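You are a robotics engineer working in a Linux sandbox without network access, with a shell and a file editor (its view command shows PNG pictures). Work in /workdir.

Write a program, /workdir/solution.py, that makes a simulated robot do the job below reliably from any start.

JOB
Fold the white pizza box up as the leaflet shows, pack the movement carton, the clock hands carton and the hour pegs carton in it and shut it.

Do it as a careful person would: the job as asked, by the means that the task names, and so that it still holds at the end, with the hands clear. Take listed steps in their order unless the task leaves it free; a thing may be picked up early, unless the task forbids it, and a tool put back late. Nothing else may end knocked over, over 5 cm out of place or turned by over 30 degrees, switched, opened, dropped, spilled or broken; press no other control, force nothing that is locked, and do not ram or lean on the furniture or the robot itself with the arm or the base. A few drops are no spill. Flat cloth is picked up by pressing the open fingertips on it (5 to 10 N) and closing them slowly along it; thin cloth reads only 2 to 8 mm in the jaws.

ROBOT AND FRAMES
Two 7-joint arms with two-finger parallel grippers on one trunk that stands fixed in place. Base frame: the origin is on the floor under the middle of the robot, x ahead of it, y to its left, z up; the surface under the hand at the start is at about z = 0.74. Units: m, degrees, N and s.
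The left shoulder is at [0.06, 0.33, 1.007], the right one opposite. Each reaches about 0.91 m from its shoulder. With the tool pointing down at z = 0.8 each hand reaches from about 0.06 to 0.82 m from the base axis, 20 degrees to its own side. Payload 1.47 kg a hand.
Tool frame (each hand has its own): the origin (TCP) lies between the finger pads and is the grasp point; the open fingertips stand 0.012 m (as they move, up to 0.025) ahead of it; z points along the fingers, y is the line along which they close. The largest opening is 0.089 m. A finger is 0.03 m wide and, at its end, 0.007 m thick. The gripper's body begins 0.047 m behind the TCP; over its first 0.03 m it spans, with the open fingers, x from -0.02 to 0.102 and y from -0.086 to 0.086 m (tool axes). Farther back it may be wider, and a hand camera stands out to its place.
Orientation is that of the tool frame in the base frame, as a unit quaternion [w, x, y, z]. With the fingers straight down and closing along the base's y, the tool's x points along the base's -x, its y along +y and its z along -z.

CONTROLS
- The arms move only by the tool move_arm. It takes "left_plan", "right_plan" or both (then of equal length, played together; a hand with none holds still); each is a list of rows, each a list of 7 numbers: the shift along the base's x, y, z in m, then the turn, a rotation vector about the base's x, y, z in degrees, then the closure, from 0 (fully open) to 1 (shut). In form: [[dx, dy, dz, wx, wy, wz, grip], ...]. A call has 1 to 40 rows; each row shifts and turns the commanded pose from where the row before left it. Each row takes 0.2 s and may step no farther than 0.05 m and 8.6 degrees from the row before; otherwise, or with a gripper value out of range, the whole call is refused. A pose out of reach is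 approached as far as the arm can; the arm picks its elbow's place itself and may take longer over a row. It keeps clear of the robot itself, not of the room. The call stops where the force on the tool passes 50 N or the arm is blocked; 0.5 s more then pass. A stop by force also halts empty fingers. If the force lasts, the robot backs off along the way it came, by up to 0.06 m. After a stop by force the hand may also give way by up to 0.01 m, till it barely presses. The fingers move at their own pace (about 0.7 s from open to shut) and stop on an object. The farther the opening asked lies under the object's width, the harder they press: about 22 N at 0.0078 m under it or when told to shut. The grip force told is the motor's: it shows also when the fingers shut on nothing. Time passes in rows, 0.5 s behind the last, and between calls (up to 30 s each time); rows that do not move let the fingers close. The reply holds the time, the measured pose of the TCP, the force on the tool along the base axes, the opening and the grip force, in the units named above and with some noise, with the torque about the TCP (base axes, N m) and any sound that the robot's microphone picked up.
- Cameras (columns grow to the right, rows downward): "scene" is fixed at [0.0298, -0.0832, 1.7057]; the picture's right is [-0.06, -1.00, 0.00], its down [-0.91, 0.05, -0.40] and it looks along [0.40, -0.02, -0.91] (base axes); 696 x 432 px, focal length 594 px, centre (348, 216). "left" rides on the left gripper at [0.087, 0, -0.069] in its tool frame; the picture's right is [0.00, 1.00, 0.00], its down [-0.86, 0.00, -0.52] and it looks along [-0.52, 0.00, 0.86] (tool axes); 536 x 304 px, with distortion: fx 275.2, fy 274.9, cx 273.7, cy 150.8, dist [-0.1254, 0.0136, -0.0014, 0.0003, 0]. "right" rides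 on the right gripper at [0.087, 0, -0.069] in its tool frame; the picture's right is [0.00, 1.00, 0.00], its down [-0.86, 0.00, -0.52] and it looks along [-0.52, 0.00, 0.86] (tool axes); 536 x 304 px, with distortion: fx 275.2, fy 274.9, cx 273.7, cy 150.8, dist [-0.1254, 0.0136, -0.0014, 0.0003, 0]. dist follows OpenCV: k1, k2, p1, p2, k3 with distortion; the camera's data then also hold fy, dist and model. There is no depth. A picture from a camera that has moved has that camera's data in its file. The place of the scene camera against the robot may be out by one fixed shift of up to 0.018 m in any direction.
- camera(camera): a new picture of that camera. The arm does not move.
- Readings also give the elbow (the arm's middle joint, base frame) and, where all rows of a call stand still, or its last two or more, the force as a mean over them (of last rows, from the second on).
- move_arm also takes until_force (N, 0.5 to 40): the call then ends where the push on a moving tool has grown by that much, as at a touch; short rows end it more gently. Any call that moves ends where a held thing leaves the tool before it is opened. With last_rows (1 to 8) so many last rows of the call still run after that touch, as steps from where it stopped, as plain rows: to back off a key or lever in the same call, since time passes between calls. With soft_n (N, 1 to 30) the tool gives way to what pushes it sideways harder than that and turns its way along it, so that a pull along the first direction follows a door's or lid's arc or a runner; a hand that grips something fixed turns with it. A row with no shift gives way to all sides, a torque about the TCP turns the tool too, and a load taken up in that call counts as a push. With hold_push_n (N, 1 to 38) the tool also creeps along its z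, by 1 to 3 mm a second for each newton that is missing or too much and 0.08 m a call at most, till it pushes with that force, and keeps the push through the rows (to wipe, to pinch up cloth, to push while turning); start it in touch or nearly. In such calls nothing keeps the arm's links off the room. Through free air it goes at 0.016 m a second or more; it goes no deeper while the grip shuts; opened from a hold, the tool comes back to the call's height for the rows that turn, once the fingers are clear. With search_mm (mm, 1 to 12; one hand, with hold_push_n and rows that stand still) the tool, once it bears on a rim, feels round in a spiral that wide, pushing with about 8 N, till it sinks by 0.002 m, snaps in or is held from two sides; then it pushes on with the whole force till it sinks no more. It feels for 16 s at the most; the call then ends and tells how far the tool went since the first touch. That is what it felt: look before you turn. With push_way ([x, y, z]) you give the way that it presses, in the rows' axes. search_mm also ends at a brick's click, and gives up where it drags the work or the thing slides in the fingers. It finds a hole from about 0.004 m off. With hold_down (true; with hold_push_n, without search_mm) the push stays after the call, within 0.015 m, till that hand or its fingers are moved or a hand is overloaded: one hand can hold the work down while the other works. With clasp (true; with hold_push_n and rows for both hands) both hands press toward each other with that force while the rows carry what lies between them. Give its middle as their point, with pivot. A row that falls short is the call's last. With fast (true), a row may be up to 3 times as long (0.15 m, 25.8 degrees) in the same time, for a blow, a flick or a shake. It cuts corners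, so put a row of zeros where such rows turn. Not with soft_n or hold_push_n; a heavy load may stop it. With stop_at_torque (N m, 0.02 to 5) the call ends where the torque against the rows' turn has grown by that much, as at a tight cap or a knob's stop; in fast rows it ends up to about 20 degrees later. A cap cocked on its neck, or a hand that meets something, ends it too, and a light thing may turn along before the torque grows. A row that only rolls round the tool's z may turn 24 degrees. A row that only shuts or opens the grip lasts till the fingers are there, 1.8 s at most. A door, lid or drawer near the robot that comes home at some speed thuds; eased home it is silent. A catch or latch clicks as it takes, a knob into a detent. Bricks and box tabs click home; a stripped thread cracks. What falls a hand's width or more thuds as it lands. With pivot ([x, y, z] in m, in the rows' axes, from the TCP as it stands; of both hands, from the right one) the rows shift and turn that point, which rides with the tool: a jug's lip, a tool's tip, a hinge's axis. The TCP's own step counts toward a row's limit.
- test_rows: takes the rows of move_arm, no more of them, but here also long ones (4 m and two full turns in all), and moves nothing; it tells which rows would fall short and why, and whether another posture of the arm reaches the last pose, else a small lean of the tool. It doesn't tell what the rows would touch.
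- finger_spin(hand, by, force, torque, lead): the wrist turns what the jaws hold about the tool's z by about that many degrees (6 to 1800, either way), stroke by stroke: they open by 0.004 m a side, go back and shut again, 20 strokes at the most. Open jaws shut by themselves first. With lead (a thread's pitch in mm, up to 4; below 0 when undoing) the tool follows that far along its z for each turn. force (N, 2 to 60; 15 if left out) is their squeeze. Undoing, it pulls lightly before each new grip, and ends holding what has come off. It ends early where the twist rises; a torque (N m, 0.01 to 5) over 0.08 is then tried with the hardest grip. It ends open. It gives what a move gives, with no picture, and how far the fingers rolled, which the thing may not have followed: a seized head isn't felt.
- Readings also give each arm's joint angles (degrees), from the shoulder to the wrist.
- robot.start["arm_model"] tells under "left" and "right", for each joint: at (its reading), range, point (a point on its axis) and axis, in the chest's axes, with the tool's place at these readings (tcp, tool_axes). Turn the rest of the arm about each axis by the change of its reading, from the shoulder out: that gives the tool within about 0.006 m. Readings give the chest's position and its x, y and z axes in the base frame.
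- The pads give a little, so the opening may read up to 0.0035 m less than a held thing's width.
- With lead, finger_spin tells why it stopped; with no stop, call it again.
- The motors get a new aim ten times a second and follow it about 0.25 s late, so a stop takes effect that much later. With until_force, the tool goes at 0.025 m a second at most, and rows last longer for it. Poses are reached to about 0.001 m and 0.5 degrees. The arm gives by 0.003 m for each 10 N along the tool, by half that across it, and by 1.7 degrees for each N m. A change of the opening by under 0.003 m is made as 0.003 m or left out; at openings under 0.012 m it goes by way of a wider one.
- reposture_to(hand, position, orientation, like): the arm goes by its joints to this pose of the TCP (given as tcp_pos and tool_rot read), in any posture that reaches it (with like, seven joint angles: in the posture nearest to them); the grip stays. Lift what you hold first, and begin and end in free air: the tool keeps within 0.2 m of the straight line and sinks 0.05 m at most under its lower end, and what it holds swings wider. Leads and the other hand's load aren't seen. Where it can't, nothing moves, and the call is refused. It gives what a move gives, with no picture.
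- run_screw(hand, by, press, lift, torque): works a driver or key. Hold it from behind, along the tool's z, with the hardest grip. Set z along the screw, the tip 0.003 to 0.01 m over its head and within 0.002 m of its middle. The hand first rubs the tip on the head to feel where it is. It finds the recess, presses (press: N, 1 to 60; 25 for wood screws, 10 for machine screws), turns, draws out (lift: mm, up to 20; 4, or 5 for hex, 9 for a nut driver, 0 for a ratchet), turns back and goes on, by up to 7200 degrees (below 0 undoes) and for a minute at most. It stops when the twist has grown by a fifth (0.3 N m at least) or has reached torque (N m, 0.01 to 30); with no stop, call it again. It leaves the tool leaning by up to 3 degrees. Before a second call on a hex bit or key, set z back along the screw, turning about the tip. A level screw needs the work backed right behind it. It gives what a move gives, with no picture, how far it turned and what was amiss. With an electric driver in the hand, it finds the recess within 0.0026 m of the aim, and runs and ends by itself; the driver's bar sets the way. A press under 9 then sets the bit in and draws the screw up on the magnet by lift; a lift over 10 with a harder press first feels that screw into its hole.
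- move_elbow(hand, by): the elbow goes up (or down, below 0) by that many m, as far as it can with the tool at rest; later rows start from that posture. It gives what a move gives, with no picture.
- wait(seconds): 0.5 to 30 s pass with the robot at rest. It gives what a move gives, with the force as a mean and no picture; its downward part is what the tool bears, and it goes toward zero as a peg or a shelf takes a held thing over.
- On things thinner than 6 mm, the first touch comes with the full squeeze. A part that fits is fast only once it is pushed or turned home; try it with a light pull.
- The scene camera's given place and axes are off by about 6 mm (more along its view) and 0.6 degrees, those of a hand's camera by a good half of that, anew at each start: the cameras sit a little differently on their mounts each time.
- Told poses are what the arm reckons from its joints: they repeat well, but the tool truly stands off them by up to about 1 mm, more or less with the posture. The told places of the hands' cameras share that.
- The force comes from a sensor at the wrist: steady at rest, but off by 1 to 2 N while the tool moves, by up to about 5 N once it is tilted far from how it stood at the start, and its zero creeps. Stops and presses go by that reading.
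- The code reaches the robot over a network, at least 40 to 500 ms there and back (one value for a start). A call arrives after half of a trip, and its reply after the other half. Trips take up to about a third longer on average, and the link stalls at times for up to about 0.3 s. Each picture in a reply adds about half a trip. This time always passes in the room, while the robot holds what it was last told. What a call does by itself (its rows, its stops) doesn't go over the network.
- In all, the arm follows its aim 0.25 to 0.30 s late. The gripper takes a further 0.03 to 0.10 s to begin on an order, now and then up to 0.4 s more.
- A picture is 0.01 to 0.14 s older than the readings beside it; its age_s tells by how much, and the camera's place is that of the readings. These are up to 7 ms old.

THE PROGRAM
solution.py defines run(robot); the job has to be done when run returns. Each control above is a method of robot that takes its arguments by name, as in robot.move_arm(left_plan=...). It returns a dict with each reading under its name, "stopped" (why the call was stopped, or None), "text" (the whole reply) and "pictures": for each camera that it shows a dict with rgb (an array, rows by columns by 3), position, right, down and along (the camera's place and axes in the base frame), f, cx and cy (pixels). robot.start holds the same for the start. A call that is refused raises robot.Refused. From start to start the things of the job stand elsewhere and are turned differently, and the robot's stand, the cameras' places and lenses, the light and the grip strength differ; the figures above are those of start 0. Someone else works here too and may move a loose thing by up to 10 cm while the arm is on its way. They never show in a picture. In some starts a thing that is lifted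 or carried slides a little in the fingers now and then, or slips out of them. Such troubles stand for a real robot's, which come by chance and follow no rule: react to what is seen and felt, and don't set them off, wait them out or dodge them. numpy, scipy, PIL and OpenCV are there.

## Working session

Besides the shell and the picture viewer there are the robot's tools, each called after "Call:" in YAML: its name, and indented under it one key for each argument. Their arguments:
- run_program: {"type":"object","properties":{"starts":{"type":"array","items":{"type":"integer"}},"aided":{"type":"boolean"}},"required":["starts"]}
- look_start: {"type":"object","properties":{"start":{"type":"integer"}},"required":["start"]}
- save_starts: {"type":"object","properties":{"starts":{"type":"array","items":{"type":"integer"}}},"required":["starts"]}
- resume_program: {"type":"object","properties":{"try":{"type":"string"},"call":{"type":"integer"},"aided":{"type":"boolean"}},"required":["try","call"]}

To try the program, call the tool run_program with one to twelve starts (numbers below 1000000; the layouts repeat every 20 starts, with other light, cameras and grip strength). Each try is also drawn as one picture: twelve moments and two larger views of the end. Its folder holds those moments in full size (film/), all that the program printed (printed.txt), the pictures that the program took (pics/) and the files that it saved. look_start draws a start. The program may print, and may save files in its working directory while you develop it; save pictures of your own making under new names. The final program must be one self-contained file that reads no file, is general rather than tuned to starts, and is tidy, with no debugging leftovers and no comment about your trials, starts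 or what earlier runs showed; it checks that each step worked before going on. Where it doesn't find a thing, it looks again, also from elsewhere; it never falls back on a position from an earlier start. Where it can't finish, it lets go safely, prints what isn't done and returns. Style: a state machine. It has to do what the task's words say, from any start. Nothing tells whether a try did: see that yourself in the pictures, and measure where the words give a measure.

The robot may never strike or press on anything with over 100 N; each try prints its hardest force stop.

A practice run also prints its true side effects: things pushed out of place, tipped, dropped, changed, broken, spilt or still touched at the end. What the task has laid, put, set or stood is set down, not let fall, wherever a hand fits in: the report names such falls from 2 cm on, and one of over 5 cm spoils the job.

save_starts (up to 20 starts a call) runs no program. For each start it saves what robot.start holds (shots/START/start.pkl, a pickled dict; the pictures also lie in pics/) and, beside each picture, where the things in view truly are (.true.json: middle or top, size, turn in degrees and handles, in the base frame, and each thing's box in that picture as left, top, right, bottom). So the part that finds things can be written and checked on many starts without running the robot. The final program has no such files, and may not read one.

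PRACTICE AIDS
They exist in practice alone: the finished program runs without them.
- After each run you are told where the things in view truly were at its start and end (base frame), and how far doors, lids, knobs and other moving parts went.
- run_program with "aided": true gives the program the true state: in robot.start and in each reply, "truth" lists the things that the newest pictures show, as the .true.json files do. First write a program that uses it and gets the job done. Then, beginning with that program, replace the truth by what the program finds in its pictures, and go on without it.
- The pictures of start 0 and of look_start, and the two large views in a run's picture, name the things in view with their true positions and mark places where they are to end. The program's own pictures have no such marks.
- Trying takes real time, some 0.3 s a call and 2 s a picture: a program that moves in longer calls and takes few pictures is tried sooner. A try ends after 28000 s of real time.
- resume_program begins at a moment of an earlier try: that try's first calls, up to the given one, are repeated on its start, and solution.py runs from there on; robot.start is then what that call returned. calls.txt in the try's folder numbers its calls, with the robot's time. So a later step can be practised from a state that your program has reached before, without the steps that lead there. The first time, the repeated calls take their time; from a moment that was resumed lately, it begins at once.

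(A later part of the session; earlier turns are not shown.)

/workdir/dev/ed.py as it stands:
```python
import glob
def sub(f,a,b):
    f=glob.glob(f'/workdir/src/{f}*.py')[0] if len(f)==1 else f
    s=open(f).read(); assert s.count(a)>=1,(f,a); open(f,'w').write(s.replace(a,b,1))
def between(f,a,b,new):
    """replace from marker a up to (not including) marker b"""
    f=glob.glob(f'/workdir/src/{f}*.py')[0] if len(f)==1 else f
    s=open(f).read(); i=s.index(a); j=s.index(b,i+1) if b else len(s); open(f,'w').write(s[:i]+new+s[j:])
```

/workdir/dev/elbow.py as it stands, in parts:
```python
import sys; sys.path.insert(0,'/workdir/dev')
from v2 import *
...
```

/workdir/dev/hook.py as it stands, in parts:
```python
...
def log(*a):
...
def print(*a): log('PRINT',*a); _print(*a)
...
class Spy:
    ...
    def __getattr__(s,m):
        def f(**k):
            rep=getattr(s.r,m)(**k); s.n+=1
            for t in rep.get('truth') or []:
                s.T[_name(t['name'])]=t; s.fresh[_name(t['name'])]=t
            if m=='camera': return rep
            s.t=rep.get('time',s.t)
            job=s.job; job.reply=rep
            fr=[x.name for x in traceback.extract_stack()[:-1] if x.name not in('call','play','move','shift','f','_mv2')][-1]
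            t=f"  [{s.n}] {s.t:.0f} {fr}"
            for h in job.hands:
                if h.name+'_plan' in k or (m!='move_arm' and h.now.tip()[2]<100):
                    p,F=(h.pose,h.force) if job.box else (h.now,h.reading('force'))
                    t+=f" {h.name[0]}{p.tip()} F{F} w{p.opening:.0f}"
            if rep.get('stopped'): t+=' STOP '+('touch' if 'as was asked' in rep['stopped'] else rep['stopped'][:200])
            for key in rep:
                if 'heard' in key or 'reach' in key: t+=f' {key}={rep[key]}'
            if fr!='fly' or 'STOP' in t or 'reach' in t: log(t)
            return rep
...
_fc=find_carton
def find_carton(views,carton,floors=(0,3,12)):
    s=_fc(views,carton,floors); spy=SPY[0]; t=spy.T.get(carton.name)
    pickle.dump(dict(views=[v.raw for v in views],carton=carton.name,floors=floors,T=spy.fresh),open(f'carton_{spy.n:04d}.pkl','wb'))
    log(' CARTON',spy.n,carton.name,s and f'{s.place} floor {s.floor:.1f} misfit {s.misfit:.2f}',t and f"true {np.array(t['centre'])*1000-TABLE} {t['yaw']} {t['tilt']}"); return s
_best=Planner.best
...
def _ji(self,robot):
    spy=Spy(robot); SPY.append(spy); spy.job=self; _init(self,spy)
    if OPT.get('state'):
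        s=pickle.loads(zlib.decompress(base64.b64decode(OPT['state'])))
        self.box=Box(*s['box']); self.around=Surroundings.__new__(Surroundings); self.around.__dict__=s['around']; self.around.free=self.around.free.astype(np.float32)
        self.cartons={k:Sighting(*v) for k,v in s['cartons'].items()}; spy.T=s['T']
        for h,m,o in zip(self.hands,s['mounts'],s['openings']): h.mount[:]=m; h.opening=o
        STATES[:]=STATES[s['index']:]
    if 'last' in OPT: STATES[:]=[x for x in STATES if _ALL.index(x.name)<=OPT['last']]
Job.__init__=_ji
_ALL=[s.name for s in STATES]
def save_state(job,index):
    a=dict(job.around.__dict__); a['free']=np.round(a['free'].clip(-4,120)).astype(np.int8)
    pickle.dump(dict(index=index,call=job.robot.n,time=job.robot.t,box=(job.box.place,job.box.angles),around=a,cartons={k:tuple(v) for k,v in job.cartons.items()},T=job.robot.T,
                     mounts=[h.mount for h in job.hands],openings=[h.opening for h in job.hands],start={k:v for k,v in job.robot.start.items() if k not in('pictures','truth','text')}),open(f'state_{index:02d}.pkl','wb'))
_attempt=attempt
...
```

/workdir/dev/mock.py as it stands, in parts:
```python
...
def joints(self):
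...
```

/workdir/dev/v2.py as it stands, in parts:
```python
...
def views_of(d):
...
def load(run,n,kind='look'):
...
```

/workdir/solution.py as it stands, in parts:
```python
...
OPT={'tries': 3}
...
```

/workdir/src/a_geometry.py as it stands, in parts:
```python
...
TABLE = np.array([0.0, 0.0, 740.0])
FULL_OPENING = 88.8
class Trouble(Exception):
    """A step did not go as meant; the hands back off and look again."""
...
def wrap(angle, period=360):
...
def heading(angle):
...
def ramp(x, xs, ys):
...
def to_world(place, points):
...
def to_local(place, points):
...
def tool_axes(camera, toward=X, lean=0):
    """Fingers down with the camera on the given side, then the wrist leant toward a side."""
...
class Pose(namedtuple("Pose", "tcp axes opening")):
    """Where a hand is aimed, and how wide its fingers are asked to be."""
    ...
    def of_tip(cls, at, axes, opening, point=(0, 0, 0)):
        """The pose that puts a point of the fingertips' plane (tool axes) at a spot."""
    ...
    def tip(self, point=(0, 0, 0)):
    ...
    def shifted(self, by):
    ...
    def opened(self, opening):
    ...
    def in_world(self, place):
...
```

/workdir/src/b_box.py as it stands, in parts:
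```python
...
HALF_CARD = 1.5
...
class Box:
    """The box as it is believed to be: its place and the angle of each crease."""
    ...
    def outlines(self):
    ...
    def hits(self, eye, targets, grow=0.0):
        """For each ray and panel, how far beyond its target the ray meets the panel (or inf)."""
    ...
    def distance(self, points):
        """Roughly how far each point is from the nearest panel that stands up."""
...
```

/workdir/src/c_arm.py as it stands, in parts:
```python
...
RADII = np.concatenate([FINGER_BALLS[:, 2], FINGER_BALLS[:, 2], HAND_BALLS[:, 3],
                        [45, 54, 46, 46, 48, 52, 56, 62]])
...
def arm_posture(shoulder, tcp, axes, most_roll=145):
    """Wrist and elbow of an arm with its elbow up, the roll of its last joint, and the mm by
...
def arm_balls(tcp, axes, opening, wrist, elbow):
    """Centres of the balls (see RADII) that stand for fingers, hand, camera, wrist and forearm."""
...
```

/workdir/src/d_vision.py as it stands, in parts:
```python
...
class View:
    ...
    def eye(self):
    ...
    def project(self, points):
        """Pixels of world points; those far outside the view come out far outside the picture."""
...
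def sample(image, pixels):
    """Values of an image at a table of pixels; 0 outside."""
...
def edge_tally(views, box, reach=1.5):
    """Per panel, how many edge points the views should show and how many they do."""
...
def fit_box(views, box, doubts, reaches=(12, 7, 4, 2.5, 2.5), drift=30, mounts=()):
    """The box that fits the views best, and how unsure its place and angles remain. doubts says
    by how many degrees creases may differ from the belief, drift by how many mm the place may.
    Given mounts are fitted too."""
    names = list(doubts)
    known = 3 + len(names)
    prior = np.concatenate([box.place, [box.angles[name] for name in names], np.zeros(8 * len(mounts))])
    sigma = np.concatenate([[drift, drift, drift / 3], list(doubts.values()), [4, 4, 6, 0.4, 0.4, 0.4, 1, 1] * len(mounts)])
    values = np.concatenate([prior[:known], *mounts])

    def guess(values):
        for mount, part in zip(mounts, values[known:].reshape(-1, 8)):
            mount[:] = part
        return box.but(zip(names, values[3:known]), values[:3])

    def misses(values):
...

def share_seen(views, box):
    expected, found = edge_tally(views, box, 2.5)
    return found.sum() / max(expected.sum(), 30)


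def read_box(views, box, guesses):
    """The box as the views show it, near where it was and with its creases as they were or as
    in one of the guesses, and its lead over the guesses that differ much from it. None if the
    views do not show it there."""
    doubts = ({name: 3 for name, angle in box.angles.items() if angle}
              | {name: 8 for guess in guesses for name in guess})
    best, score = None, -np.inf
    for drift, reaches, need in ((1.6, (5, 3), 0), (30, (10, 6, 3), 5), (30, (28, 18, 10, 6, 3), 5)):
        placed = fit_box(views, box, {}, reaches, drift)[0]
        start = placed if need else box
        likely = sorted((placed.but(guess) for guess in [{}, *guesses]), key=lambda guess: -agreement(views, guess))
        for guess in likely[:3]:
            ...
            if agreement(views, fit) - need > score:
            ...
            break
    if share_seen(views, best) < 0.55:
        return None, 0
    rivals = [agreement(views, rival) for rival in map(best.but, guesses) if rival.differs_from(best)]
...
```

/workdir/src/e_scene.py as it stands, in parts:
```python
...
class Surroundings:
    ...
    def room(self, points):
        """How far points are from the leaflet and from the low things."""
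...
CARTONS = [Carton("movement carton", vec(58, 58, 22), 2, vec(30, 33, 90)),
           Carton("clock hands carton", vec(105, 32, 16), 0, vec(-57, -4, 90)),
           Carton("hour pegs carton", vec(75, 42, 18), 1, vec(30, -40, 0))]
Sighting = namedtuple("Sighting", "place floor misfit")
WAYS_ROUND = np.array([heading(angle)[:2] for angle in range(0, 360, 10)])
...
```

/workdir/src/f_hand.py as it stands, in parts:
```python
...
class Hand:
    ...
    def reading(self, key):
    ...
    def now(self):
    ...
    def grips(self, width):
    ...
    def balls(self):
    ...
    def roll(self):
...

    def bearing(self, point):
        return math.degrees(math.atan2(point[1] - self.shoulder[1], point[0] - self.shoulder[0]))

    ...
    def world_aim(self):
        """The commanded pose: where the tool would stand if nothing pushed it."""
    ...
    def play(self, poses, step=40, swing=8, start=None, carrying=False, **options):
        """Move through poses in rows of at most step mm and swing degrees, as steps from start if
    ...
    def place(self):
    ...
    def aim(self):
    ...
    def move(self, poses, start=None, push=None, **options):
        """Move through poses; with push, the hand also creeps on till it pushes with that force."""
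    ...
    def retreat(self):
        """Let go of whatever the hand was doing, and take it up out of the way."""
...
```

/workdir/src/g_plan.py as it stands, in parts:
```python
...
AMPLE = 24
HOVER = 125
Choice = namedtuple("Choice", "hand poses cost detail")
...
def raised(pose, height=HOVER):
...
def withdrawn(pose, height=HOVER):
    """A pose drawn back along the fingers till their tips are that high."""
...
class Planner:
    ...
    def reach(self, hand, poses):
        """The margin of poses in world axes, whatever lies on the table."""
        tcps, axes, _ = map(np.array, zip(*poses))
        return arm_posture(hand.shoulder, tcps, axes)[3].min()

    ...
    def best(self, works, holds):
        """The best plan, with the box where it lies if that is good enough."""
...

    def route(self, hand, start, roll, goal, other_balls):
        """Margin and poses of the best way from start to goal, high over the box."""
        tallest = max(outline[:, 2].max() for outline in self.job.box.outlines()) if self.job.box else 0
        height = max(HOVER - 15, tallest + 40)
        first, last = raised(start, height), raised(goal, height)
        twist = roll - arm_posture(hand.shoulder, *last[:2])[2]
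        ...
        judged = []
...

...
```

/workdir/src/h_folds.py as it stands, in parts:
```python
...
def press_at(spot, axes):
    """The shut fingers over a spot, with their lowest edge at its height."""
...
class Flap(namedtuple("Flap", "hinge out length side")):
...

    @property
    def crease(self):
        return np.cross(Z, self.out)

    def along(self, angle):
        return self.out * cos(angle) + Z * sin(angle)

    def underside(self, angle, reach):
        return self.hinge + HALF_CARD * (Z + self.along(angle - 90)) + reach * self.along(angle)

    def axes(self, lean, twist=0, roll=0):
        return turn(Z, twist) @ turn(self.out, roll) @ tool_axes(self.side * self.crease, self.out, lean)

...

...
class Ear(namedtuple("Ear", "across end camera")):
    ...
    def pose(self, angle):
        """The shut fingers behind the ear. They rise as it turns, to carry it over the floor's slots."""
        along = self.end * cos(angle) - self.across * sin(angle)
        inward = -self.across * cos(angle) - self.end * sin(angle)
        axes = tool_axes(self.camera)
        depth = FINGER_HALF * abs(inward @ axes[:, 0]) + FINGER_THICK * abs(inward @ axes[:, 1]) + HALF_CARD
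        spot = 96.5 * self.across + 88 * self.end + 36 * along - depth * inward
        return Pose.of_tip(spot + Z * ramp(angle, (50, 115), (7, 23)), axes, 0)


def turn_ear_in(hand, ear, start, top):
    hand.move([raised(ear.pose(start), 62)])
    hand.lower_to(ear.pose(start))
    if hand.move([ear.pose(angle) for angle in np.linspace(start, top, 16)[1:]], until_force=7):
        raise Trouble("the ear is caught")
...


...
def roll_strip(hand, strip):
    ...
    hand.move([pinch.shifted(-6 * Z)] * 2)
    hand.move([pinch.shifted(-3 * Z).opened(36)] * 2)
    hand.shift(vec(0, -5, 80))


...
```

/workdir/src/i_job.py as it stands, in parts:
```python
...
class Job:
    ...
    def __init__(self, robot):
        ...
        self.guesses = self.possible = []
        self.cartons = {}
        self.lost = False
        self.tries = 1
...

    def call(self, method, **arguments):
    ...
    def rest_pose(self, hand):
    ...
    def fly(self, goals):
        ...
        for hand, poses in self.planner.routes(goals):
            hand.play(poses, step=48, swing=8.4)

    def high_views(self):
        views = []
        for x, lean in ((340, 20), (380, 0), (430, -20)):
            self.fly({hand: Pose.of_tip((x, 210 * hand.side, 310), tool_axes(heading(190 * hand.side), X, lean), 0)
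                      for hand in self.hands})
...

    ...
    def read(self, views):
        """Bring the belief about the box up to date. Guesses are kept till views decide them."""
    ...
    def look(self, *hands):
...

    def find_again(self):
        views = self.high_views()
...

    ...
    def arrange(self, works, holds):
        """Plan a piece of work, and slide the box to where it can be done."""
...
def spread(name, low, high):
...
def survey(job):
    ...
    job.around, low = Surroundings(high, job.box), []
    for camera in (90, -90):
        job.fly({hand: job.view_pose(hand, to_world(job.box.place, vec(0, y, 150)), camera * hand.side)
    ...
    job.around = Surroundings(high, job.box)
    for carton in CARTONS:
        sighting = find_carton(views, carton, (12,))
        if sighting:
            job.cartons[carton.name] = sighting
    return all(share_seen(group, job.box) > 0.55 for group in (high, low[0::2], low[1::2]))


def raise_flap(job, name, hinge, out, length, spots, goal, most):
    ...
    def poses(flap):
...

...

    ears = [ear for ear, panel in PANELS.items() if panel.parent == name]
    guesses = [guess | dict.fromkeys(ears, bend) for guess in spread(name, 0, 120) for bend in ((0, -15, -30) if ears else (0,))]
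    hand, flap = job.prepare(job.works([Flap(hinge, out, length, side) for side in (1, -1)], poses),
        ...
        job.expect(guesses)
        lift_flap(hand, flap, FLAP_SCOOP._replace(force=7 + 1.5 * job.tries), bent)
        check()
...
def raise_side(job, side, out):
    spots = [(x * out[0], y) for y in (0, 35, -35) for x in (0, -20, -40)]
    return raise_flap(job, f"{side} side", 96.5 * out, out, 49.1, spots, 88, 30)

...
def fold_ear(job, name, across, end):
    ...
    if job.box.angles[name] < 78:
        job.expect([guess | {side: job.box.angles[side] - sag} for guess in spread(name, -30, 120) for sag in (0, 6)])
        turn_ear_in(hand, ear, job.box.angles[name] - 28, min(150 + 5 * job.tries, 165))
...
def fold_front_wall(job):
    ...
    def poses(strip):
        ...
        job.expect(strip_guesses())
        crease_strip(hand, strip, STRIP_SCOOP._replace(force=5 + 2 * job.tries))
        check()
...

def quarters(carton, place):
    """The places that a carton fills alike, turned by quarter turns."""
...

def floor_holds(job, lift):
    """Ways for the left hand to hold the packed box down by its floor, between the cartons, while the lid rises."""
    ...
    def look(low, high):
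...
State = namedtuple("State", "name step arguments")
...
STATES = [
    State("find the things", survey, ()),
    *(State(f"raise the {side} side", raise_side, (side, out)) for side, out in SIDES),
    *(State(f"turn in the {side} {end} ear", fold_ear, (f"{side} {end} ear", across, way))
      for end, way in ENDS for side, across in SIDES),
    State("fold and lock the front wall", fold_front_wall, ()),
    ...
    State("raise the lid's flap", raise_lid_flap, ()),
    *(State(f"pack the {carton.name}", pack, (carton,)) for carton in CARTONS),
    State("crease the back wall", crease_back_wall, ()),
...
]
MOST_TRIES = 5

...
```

View /workdir/v/a.png

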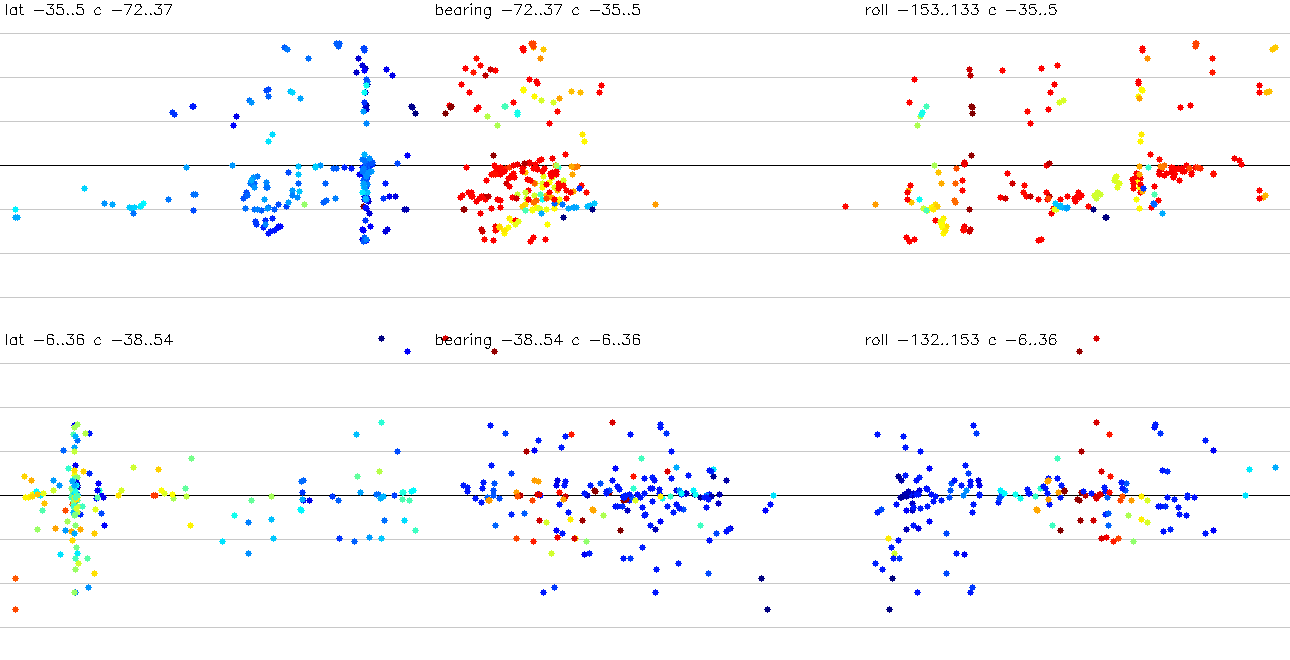

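```bash
cd /workdir/dev; cp -r ../src /tmp/src_079; python3 - <<'E'
from ed import *
# ---- vision
sub('d','[4, 4, 6, 0.4, 0.4, 0.4, 1, 1]','[4, 4, 6, 0.4, 0.4, 0.4, 2, 2]')
sub('d','''def share_seen(views, box):
    expected, found = edge_tally(views, box, 2.5)''','''def share_seen(views, box, reach=2.5):
    expected, found = edge_tally(views, box, reach)''')
sub('d','''    if share_seen(views, best) < 0.55:
        return None, 0''','''    if share_seen(views, best, 4) < ramp(np.linalg.norm((best.place - box.place)[:2]), (5, 10), (0.55, 0.75)):
        return None, 0''')
sub('d','''    doubts = ({name: 3 for name, angle in box.angles.items() if angle}''','''    if not guesses and box.angles["front wall"] < 75:
        guesses = [{side: box.angles[side] + by} for side in ("near side", "far side") if box.angles[side]
                   for by in (-10, -5, 5, 10)]
    doubts = ({name: 3 for name, angle in box.angles.items() if angle}''')
# ---- cartons
between('e','Sighting = namedtuple',None,'''Sighting = namedtuple("Sighting", "place floor size misfit")
WAYS_ROUND = np.array([heading(angle)[:2] for angle in range(0, 360, 10)])


def carton_corners(size, place, floor):
    return to_world(place, np.array(list(itertools.product((-0.5, 0.5), (-0.5, 0.5), (0, 1)))) * size) + floor * Z


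def carton_outlines(view, carton):
    """Outlines (pixels) of the patches of the carton's colour, and whether they carry a pale label."""
    rgb = cv2.GaussianBlur(view.rgb, (0, 0), 0.7) + 3
    red, green, blue = np.moveaxis(rgb, -1, 0)
    mask = [(red > 1.5 * green) & (red > 1.5 * blue),
            (green > 1.18 * red) & (green > 1.11 * blue),
            (blue > 1.3 * red) & (blue > 1.13 * green)][carton.channel] & (rgb.max(-1) > 22)
    mask = cv2.morphologyEx(mask.astype(np.uint8), cv2.MORPH_CLOSE, np.ones((3, 3)))
    for contour in cv2.findContours(mask, cv2.RETR_EXTERNAL, cv2.CHAIN_APPROX_SIMPLE)[0]:
        hull = cv2.convexHull(contour)
        if cv2.contourArea(hull) > 300:
            inside = cv2.fillConvexPoly(np.zeros_like(mask), hull, 1) > 0
            label = inside & (mask == 0) & (rgb.min(-1) > 0.6 * rgb.max(-1))
            yield hull[:, 0].astype(float), label.sum() > 0.12 * inside.sum()


def fit_carton(view, box, outline, size, floor, doubt):
    """Where a block of that size lies if the outline is its own; doubt is how unsure the height
    of its floor is. Where the outline may be cut short, the block may be larger."""
    spans, rays = outline @ WAYS_ROUND.T, view.rays(outline)
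    seen = view.eye + rays * ((floor + 0.6 * size[2] - view.eye[2]) / np.minimum(rays[:, 2:], -0.1))
    whole = (sample(view.clear, outline[None])[0] > 0.99) & (box.hits(view.eye, seen, grow=4).min(1) > 0)
    reaches, whole = spans.max(0) + 0.5, whole[spans.argmax(0)]
    (x, y), (length, width), yaw = cv2.minAreaRect(seen[:, :2].astype(np.float32))
    if whole.sum() < 8 or not 0.6 < max(length, width) / size[0] < 1.7:
        return Sighting(None, floor, size, np.inf)

    def misses(values):
        corners, blur = view.project(carton_corners(size, values[:3], values[3])), values[4]
        miss = (corners @ WAYS_ROUND.T).max(0) - reaches - blur
        return np.append(np.where(whole | (miss < 0), miss, 0.1 * miss), [(values[3] - floor) / doubt, 5 * (blur - 0.7)])

    fit = least_squares(misses, [x, y, yaw + 90 * (width > length), floor, 0.7], loss="soft_l1", max_nfev=30)
    misfit = np.sqrt(np.mean(fit.fun ** 2)) / max(np.ptp(spans, axis=0).mean() / 90, 1)
    return Sighting(fit.x[:3], fit.x[3], size, misfit + 1 - whole.mean() + abs(fit.x[3] - floor) / 40)


def find_carton(views, box, carton, floor=8, doubt=5):
    """The best sighting of a carton that lies flat or on its side, or None."""
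    sightings = []
    for view in views:
        for outline, labelled in carton_outlines(view, carton):
            for size in [carton.size] + [carton.size[[0, 2, 1]]] * (not labelled):
                sighting = fit_carton(view, box, outline, size, floor, doubt)
                sightings.append(sighting._replace(misfit=sighting.misfit + 1.2 * (not labelled)))
    return min((s for s in sightings if s.misfit < 3), key=lambda s: s.misfit, default=None)
''')
sub('hook.py','''def find_carton(views,carton,floors=(0,3,12)):
    s=_fc(views,carton,floors);''','''def find_carton(views,box,carton,*floors):
    s=_fc(views,box,carton,*floors);''')
sub('hook.py','carton=carton.name,floors=floors,T=spy.fresh),open(f\'carton_{spy.n:04d}.pkl\'','carton=carton.name,floors=floors,box=(box.place,box.angles),T=spy.fresh),open(f\'carton_{spy.n:04d}.pkl\'')
E
cat > /workdir/dev/evalcarton.py <<'E'
import sys; sys.path.insert(0,'/workdir/dev')
from v2 import *
np.set_printoptions(precision=1)
for pat in sys.argv[1:]:
  for f in sorted(glob.glob(f'/workdir/runs/{pat}*/carton_*.pkl')):
    d=pickle.load(open(f,'rb')); vs=views_of(d); out=[]; t0=time.time()
    st=pickle.load(open(sorted(glob.glob(f.rsplit('/',1)[0]+'/state_*.pkl'))[0 if len(vs)==10 else -1],'rb')); box=Box(*d.get('box',st['box']))
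    for c in CARTONS:
        own=c.name==d['carton'] and len(d['floors'])==1 and len(vs)==1
        s=find_carton(vs,box,c,*((d['floors'][0],0.5) if own else ())); t=d['T'].get(c.name)
        if s is None: out.append(f"{c.name[:4]} None{'' if t else ' (unseen)'}"); continue
        if not t: out.append(f'{c.name[:4]} ?? {s.place} {s.misfit:.1f}'); continue
        e=s.place[:2]-np.array(t['centre'][:2])*1000
        out.append(f"{c.name[:4]}{'*'*own} {e} {wrap(s.place[2]-t['yaw'],90):.0f} fl {s.floor-(t['centre'][2]*1000-740-c.size[2]/2):.0f} m {s.misfit:.1f}{'' if s.size[2]==c.size[2] else ' SIDE'}")
    print(f[14:-4].replace('_start','_').replace('carton_',''),len(vs),'%.1fs'%(time.time()-t0),' | '.join(out).replace('[ ','[').replace('  ',' '))
E
cd /workdir; OMP_NUM_THREADS=1 python3 dev/evalcarton.py 079_start2[0249] 079_start34 074 | awk 'NR%2==1 || /\*/' | head -50
```

```text
079_20/0020 10 0.7s move [5.2 -2.4] 1 fl -5 m 0.7 | cloc [3.5 -1.2] 0 fl -3 m 0.5 | hour [2. 0.7] 1 fl -2 m 0.7
079_20/0376 1 0.1s move* [-0.7 -1.3] 0 fl -1 m 0.6 | cloc None | hour None
079_20/0394 1 0.1s move [-0.4 -1.3] 0 fl -2 m 0.7 | cloc [-0.5 -0.6] 0 fl -0 m 0.9 | hour [-2.5 -1.5] 1 fl -4 m 0.9
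079_20/0397 1 0.1s move* [-0.4 -1.5] 0 fl -0 m 0.8 | cloc None | hour None
079_20/0410 6 0.5s move [0.6 0.1] -1 fl -1 m 0.4 | cloc [3.2 -1. ] 0 fl -3 m 0.5 | hour [-0.1 -0.5] 1 fl 6 m 0.8
079_20/0418 1 0.1s move* [-0.4 -1.9] 0 fl -0 m 0.8 | cloc None | hour None
079_22/0428 1 0.1s move [-0.2 -0.7] 0 fl -1 m 0.5 | cloc [-0.8 -0. ] 1 fl -3 m 0.3 | hour [0.3 -1.3] -0 fl -0 m 0.5
079_22/0442 1 0.1s move [-1.3 -0.7] -0 fl -2 m 0.6 | cloc [-0.6 -0. ] -0 fl -2 m 0.5 | hour [0.8 -1.7] 0 fl 0 m 0.5
079_24/0344 1 0.1s move [-0.1 0.5] -0 fl 0 m 0.7 | cloc [-1.7 0.8] -0 fl -1 m 0.8 | hour [-3.3 0.6] -2 fl -3 m 0.9
079_24/0347 1 0.1s move* [-0.5 0.2] -1 fl 0 m 0.8 | cloc None | hour None
079_24/0360 6 0.5s move [2. 4.2] -0 fl -3 m 0.3 | cloc [1.1 4.6] 0 fl -3 m 0.3 | hour [0.6 2. ] 1 fl -0 m 0.5
079_24/0368 1 0.1s move* [-0.3 0.4] -1 fl 0 m 0.8 | cloc None | hour None
079_24/0386 1 0.1s move [-0.3 0.3] -0 fl 0 m 0.7 | cloc [-1.6 0.7] 0 fl -1 m 0.9 | hour [-1.2 0.2] -0 fl -2 m 0.7
079_24/0389 1 0.1s move* [-0.3 0.1] -1 fl 0 m 0.6 | cloc None | hour None
079_29/0020 10 0.9s move [1.6 0.8] -0 fl -3 m 0.4 | cloc [2. 1.2] 1 fl -3 m 0.3 | hour [-0.1 0.4] 0 fl -1 m 0.6
079_29/0349 1 0.1s move* [-0.3 -2.1] -0 fl 1 m 0.7 | cloc None | hour None
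079_29/0367 1 0.1s move [-1.1 -1.3] -0 fl 0 m 0.4 | cloc [-2.1 -2. ] -0 fl -1 m 0.4 | hour [-1. -0.4] -1 fl 2 m 0.6
079_29/0370 1 0.1s move* [-0.9 -1.9] -0 fl -0 m 0.7 | cloc None | hour None
079_29/0383 6 0.7s move [1.3 0.8] -1 fl -3 m 0.3 | cloc [2.6 1.8] 0 fl -4 m 0.3 | hour [0.1 0.4] 1 fl -1 m 0.5
079_29/0391 1 0.1s move* [-0.8 -1.8] -0 fl -0 m 0.7 | cloc [-23.5 -5.1] -1 fl -23 m 2.0 | hour None
079_34/0347 1 0.1s move [-0.4 -1.2] 1 fl -2 m 0.5 | cloc [0.1 -2.2] 0 fl -4 m 0.3 | hour [0.1 -1.5] 1 fl -3 m 0.5
079_34/0350 1 0.2s move* [0. -0.5] -0 fl -3 m 1.0 | cloc [17. -12.9] 1 fl -26 m 2.1 | hour None
079_34/0363 6 0.6s move [0.5 0.6] 0 fl 1 m 0.6 | cloc [2.1 -1. ] -0 fl -4 m 0.5 | hour [1.2 1.3] 1 fl -2 m 0.4
079_34/0371 1 0.1s move* [0.2 -0.6] -0 fl -3 m 1.0 | cloc [16.4 -12.5] 2 fl -25 m 2.0 | hour None
079_34/0389 1 0.1s move [-0.5 -1. ] 0 fl -3 m 0.7 | cloc [-0.1 -1.8] 0 fl -5 m 0.4 | hour [-0.3 -1.1] 1 fl -3 m 0.4
079_34/0392 1 0.1s move* [0.2 -0.8] -0 fl -3 m 1.1 | cloc [16.6 -13. ] 2 fl -26 m 2.0 | hour None
074_7/0330 1 0.1s move [-0.4 0.7] -0 fl -1 m 0.4 | cloc [-1.6 0.3] -0 fl -1 m 0.3 | hour [-1. -0.2] -0 fl 1 m 0.5
074_7/0332 1 0.1s move [-0.4 0.7] -0 fl -1 m 0.4 | cloc* [-1.7 -0. ] -0 fl -0 m 0.3 | hour [-1. -0.2] -0 fl 1 m 0.5
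074_7/0339 1 0.1s move None | cloc* [-1.9 1.1] 0 fl -0 m 0.3 | hour None
074_7/0345 1 0.1s move [0.5 -0.5] 1 fl -3 m 0.5 | cloc None | hour* [-0.6 0.4] 0 fl -0 m 0.5
074_7/0352 1 0.1s move None | cloc [-2.  0.3] 1 fl 0 m 0.9 | hour* [-1.8 -0.1] -0 fl -0 m 0.6
074_7/0356 1 0.1s move [-1.1 0.1] 0 fl -0 m 0.6 | cloc None | hour None (unseen)
074_7/0358 1 0.1s move* [-1.1 0.1] 0 fl -0 m 0.5 | cloc None | hour None (unseen)
074_7/0365 1 0.1s move* [-0.5 0.9] 0 fl -0 m 0.5 | cloc [-0.8 0.1] 0 fl -1 m 2.2 | hour [1.3 -1. ] -0 fl -3 m 0.7
```

```bash
cd /workdir/dev; python3 - <<'E'
from ed import *
sub('e','if s.misfit < 3)','if s.misfit < 3 and s.floor > -10)')
# ---- hand
sub('f','''    def bearing(self, point):''','''    def raise_elbow(self):
        """The elbow drifts aside as the arm moves; bring it back up, where plans take it to be."""
        if np.linalg.norm(arm_posture(self.shoulder, *self.now[:2])[1] - self.joints()[0][3]) > 50:
            self.job.call("move_elbow", hand=self.name, by=0.2)

    def bearing(self, point):''')
# ---- planner
sub('g','''        """The margin of poses in world axes, whatever lies on the table."""
        tcps, axes, _ = map(np.array, zip(*poses))
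        return arm_posture(hand.shoulder, tcps, axes)[3].min()''','''        """The margin of poses in world axes, whatever low things lie on the table."""
        tcps, axes, openings = map(np.array, zip(*poses))
        wrist, elbow, _, slack = arm_posture(hand.shoulder, tcps, axes)
        return min(slack.min(), (self.job.around.room(arm_balls(tcps, axes, openings, wrist, elbow))[0] - RADII).min())''')
sub('g','''other_balls):
        """Margin and poses of the best way from start to goal, high over the box."""
        tallest = max(outline[:, 2].max() for outline in self.job.box.outlines()) if self.job.box else 0
        height = max(HOVER - 15, tallest + 40)
''','''other_balls, height=None):
        """Margin and poses of the best way from start to goal, by default high over the box."""
        tallest = max(outline[:, 2].max() for outline in self.job.box.outlines()) if self.job.box else 0
        height = height or max(HOVER - 15, tallest + 40)
''')
# ---- folds
sub('h','''        """The shut fingers behind the ear. They rise as it turns, to carry it over the floor's slots."""''',
'''        """The shut fingers behind the ear. At first they lean away from the side, so as not to push
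        it over; then they rise, to carry the ear over the floor's slots."""''')
sub('h','''        axes = tool_axes(self.camera)
        depth''','''        axes = tool_axes(self.camera, self.across, ramp(angle, (45, 90), (12, 0)))
        depth''')
sub('h','''        return Pose.of_tip(spot + Z * ramp(angle, (50, 115), (7, 23)), axes, 0)''','''        return press_at(spot + Z * ramp(angle, (50, 115), (6, 23)), axes)''')
sub('h','''    hand.move([raised(ear.pose(start), 62)])''','''    hand.move([withdrawn(ear.pose(start), 62)])''')
sub('h','until_force=7):','until_force=12):')
sub('h','''    hand.move([pinch.shifted(-3 * Z).opened(36)] * 2)''','''    hand.move([pinch.shifted(-3 * Z).opened(max(36, hand.now.opening + 16))] * 2)''')
# ---- job
sub('i','''        self.cartons = {}
''','''        self.cartons, self.packed, self.failed_grips = {}, [], []
''')
sub('i','''            hand.play(poses, step=48, swing=8.4)
''','''            hand.play(poses, step=48, swing=8.4)
            hand.raise_elbow()
''')
sub('i','''        views = []
        for x, lean in ((340, 20), (380, 0), (430, -20)):
            self.fly({hand: Pose.of_tip((x, 210 * hand.side, 310),''','''        views, y = [], (160, 210, 270)[self.tries % 3]
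        for x, lean in ((340, 20), (380, 0), (430, -20)):
            self.fly({hand: Pose.of_tip((x, y * hand.side, 310),''')
sub('i','for camera in (90, -90):','for camera in (100, 0, -100):')
sub('i','''    for carton in CARTONS:
        sighting = find_carton(views, carton, (12,))
        if sighting:
            job.cartons[carton.name] = sighting
''','''    job.note_cartons(views)
''')
sub('i','''    def find_again(self):''','''    @property
    def unpacked(self):
        return [carton for carton in CARTONS if carton.name not in self.packed]

    def note_cartons(self, views):
        for carton in self.unpacked:
            sighting = find_carton(views, self.box, carton)
            if sighting:
                self.cartons[carton.name] = sighting

    def find_again(self):''')
sub('i','(0, -15, -30) if ears','(0, -18, -35) if ears')
sub('i','spots, 88, 30)','spots, 86, 30)')
sub('i','force=7 + 1.5 * job.tries','force=7 + 1.5 * min(job.tries, 4)')
sub('i','force=5 + 2 * job.tries','force=5 + 2 * min(job.tries, 4)')
sub('i','spread(name, -30, 120)','spread(name, -38, 120)')
sub('i','MOST_TRIES = 5','MOST_TRIES = 8')
sub('i','''    *(State(f"pack the {carton.name}", pack, (carton,)) for carton in CARTONS),''','''    *(State(f"pack the {nth} carton", pack, ()) for nth in ("first", "second", "third")),''')
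between('i','def quarters(','def floor_holds','''Pick = namedtuple("Pick", "carton hand place width spare")


def grip_pose(place, height, opening):
    return Pose.of_tip((*place[:2], height), tool_axes(heading(place[2])), min(opening, FULL_OPENING))


def finger_room(job, carton, pose):
    """How far the fingers at a pose in world axes keep from the walls and from the other cartons."""
    points = np.array([pose.tip((x, side * (pose.opening / 2 + out), -8))
                       for x in (-15, -5, 5, 15) for out in (0, 8) for side in (1, -1)])
    gaps = [job.box.distance(points).min() - HALF_CARD]
    for other in CARTONS:
        if other is not carton and other.name in job.cartons:
            place, _, size, _ = job.cartons[other.name]
            local = to_local(other.spot, to_local(job.box.place, points)) if other.name in job.packed else to_local(place, points)
            gaps.append((abs(local) - size / 2)[:, :2].max(1).min())
    return min(gaps)


def choose_pick(job):
    """The first carton in the list that the fingers can get down beside, and how to take it."""
    judged = []
    for (rank, carton), quarter, spare, hand in itertools.product(enumerate(job.unpacked), range(4), (16, 7), job.hands):
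        place, floor, size, _ = job.cartons[carton.name]
        pick = Pick(carton, hand, place + 90 * quarter * Z, size[1 - quarter % 2], spare)
        if pick.width < FULL_OPENING - 10:
            over, down = (grip_pose(pick.place, height, pick.width + spare) for height in (HOVER, floor + 5))
            failures = sum(np.linalg.norm(wrap(pick.place - failed, 180)) < 8 for failed in job.failed_grips)
            judged.append((min(job.planner.reach(hand, [over, down]), AMPLE) + 12 * min(finger_room(job, carton, down) - 3, 0)
                           + spare - pick.width / size[1] * 10 - 40 * rank - 25 * failures, pick))
    return max(judged, key=lambda entry: entry[0])[1]


def sight(job, carton, views, *floor):
    """Where the views show a carton. If they do not, it has to be searched for."""
    job.cartons[carton.name] = find_carton(views, job.box, carton, *floor)
    if job.cartons[carton.name] is None:
        del job.cartons[carton.name]
        raise Trouble(f"the {carton.name} is not in view")
    return job.cartons[carton.name]


def take_carton(job, pick):
    """Look at the carton, feel for what it lies on, look once more and grip it. Gives the pose of that grip."""
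    def follow(views, *floor):
        change = sight(job, carton, views, *floor).place - place
        change[2] = wrap(change[2], 90)
        if np.linalg.norm(change) > 18:
            raise Trouble(f"the {carton.name} has moved")
        return place + change

    carton, hand, place, width, spare = pick
    job.fly({hand: grip_pose(place, HOVER, width + spare)})
    views = [hand.view()]
    job.note_cartons(views)
    place = follow(views)
    _, floor, size, _ = job.cartons[carton.name]
    hand.play([grip_pose(place, height, width + spare) for height in (HOVER, max(floor + size[2] + 25, 60))])
    hand.play([grip_pose(place, floor - 14, width + spare)], step=4, until_force=3)
    if hand.now.tip()[2] > floor + 7:
        job.failed_grips.append(place)
        hand.retreat()
        sight(job, carton, [hand.view()])
        raise Trouble(f"the fingers did not get down beside the {carton.name}")
    floor = hand.now.tip()[2]
    grip = grip_pose(follow([hand.view()], floor, 1.5), floor + 2.5, width - 3)
    hand.play([grip.opened(hand.opening)] + [grip] * 4)
    del job.cartons[carton.name]
    if not hand.grips(width):
        raise Trouble(f"the fingers missed the {carton.name}")
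    return grip


def carry(job, pick, goal):
    """Take the held carton just over the box's walls to a pose in world axes, allow for how it
    lies in the fingers, and lower it till it rests on something. True if that is about the goal."""
    hand = pick.hand
    other = next(other for other in job.hands if other is not hand)
    hand.play(job.planner.route(hand, hand.world_aim(), hand.roll(), raised(goal, 68), other.balls(), 68)[1], carrying=True)
    held = find_carton([hand.view()], job.box, pick.carton, 65, 4)
    if held and held.floor > 45:
        along = goal.axes[:, 0]
        goal = goal.shifted(along * np.clip((hand.now.tip() - held.place * (1, 1, 0)) @ along, -25, 25))
        hand.play([raised(goal, 68)], carrying=True)
    if not hand.play([goal.shifted(15 * Z)], step=8, until_force=3, carrying=True) or hand.reading("force")[2] < 1:
        hand.play([goal.shifted(-7 * Z)], step=3, until_force=2, carrying=True)
    return hand.now.tip()[2] < goal.tip()[2] + 13


def pack(job):
    """Take the next carton from where it lies and set it down at its spot in the box."""
    if any(carton.name not in job.cartons for carton in job.unpacked):
        job.note_cartons(job.read(job.high_views()))
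    if any(carton.name not in job.cartons for carton in job.unpacked):
        raise Trouble("a carton is not in view")
    pick = carton, hand, place, width, _ = choose_pick(job)
    period = 90 if carton.size[0] == carton.size[1] else 180
    turned = wrap(place[2] - job.cartons[carton.name].place[2], period)
    plan = job.arrange([Choice(hand, [grip_pose(carton.spot + angle * Z, height, width - 3) for height in (HOVER, 5.5)], 0, None)
                        for angle in turned + np.arange(0, 360, period)], [])
    job.fly({other: job.rest_pose(other) for other in job.hands if other is not hand})
    job.fly({hand: plan.work.poses[0].opened(0).in_world(job.box.place)})
    job.look(hand)
    grip = take_carton(job, pick)
    try:
        placed = carry(job, pick, plan.work.poses[1].in_world(job.box.place))
    except Trouble:
        if not hand.grips(width):
            raise
        placed = False
    if not placed:
        carry(job, pick, grip)
    hand.move([hand.aim.opened(width + 12)] * 3)
    hand.move([raised(hand.aim)])
    place = sight(job, carton, job.look(hand) if placed else [hand.view()], 3).place
    off = to_local(carton.spot, to_local(job.box.place, place * (1, 1, 0)))
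    if abs(off[0]) < 9 and abs(off[1]) < 6 and abs(wrap(place[2] - job.box.place[2] - carton.spot[2], period)) < 8:
        job.packed.append(carton.name)
    return carton.name in job.packed


''')
sub('hook.py','''self.cartons={k:Sighting(*v) for k,v in s['cartons'].items()};''','''self.cartons={k:Sighting(*v) if len(v)==4 else Sighting(v[0],v[1],[c.size for c in CARTONS if c.name==k][0],v[2]) for k,v in s['cartons'].items()}; self.packed=s.get('packed',[]);''')
sub('hook.py','T=job.robot.T,\n','T=job.robot.T,packed=job.packed,\n')
sub('hook.py',"    if 'last' in OPT:","    if 'only' in OPT: STATES[:]=[x for x in STATES if _ALL.index(x.name) in (0,11,12,13)]\n    if 'last' in OPT:")
sub('hook.py',"            if rep.get('stopped')","""            if m=='move_elbow':
                h=[h for h in job.hands if h.name==k['hand']][0]; t+=f" {h.name} elbow off {np.linalg.norm(arm_posture(h.shoulder,*h.now[:2])[1]-h.joints()[0][3]):.0f}"
            if rep.get('stopped')""")
sub('hook.py',"""    log(' CARTON',spy.n,carton.name,s and f'{s.place} floor {s.floor:.1f} misfit {s.misfit:.2f}',t and f"true {np.array(t['centre'])*1000-TABLE} {t['yaw']} {t['tilt']}"); return s""",
"""    log(' CARTON',spy.n,carton.name[:5],s and f'{s.place.round()} floor {s.floor:.0f} h {s.size[2]:.0f} misfit {s.misfit:.1f}',t and f"true {np.array(t['centre'])*1000-TABLE} {t['yaw']} {t['tilt']}"); return s""")
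E
cd /workdir; cat dev/mock.py | head -60; python3 dev/build.py only=1 tries=6
```

```text
# kinematic mock: runs the whole state machine without physics or pictures
exec(open('/workdir/dev/plan.py').read().split("def arrange(")[0])
class Mock:
    class Refused(Exception): pass
    def __init__(s,start): s.start=start; s.r={k:v for k,v in start.items() if k.startswith(('left','right'))}; s.r['stopped']=None; s.rows=0; s.calls=0
    def wait(s,seconds): s.rows+=seconds*5; return dict(s.r,stopped=None)
    def move_arm(s,**k):
        r=s.r; r['stopped']=None; s.calls+=1; s.rows+=3
        fr=[f.name for f in traceback.extract_stack()]
        for h in('left','right'):
            for row in k.get(h+'_plan',[]):
                assert np.linalg.norm(row[:3])<=0.05 and np.linalg.norm(row[3:6])<=8.6 and 0<=row[6]<=1,(row,fr); s.rows+=1
                r[h+'_tcp_pos']=vec(*r[h+'_tcp_pos'])+row[:3]
                R=turn_by(vec(*row[3:6]))@Rotation.from_quat(np.roll(r[h+'_tool_rot'],-1)).as_matrix(); r[h+'_tool_rot']=np.roll(Rotation.from_matrix(R).as_quat(),1)
                r[h+'_width']=(1-row[6])*0.0888; r[h+'_grasp_force']=10
                z=(r[h+'_tcp_pos']*1000-TABLE+R[:,2]*finger_reach(r[h+'_width']*1000))[2]
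                if 'until_force' in k and 'lower_to' not in fr and 'turn_ear_in' not in fr and z<(51 if 'lock_strip' in fr else 3): r['stopped']='as was asked'; break
                w=arm_posture(vec(60,330 if h=='left' else -330,267),r[h+'_tcp_pos']*1000-TABLE,R)
                if w[3]<(-30 if 'fly' in fr else 0) and s.calls>3: WARN[f'{h} {fr[-6:-4]}']=round(min(w[3],WARN.get(f'{h} {fr[-6:-4]}',0)))
        return dict(r)
import traceback
def joints(self):
    w,e,_,_=arm_posture(self.shoulder,*self.now[:2]); P=np.array([self.shoulder]*3+[e,e,w,w]); return P,np.tile(np.eye(3),(3,1))[:7]
Hand.joints=joints; Hand.view=lambda self:None
def wrapstep(name,after):
    f=globals()[name]
    def g(hand,*a,**k):
        try: r=f(hand,*a,**k)
        except Trouble as t:
            if 'slipped' not in str(t): raise
            r=None
        hand.job.box=hand.job.box.but(after(hand.job)); return r
    globals()[name]=g
cur=lambda job:list(job.guesses[0])[0]
Hand.force=property(lambda self: vec(0,0,0))
_gu=get_under
def get_under(*a):
    try: _gu(*a)
    except Trouble as t:
        if 'slipped' not in str(t): raise
for n,a in (('lift_flap',lambda j:{cur(j):55}),('overbend',lambda j:{cur(j):93}),('turn_ear_in',lambda j:{cur(j):90}),('crease_strip',lambda j:strip_guesses()[25]),('curl_strip',lambda j:strip_guesses()[-6]),('roll_strip',lambda j:strip_guesses()[2]),('hook_lid',lambda j:{'back wall':34})): wrapstep(n,a)
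def read_box(v,b,g):
    fr=traceback.extract_stack()
    for f in fr:
        if f.name=='look' and 'low' in sys._getframe(len(fr)-1-fr.index(f)).f_locals:
            L=sys._getframe(len(fr)-1-fr.index(f)).f_locals; return b.but({'back wall':90,'lid':(L['low']+L['high'])/2-90}),9
    if fr[-3].name=='shut_lid': b=b.but({'lid':92})
    return b,9
def find_carton(views,c,floors=()):
    if floors!=(3,) or 'take_carton' in [f.name for f in traceback.extract_stack()]: return HOME.get(c.name) or Sighting(vec(480,160,100),12,0)
    if floors==(3,) and 'take_carton' not in [f.name for f in traceback.extract_stack()]: return Sighting(vec(*to_world(JOB.box.place,c.spot*(1,1,0))[:2],c.spot[2]+JOB.box.place[2]),3,0)
    return JOB.cartons.get(c.name) or Sighting(vec(480,160,100),12,0)
Job.high_views_=Job.high_views
_routes=Planner.route
for n in [int(a) for a in sys.argv[1:]]:
    WARN={}; JOB=job=layout(n); HOME=dict(job.cartons); job.robot=Mock(job.robot.start); job.tries=1; t=time.time()
    job.clicks=2; job.high_views()
    for camera in (90,-90): job.fly({hand: job.view_pose(hand, to_world(job.box.place, vec(0, y, 150)), camera * hand.side) for hand, y in zip(job.hands, (120, -240))})
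    res=[attempt(job,s) for s in STATES[1:]]
    print(n,''.join('.' if r else 'F' for r in res),job.robot.calls,'calls',round(job.robot.rows/5),'s',WARN or '',f'{time.time()-t:.0f}s',flush=True)
```

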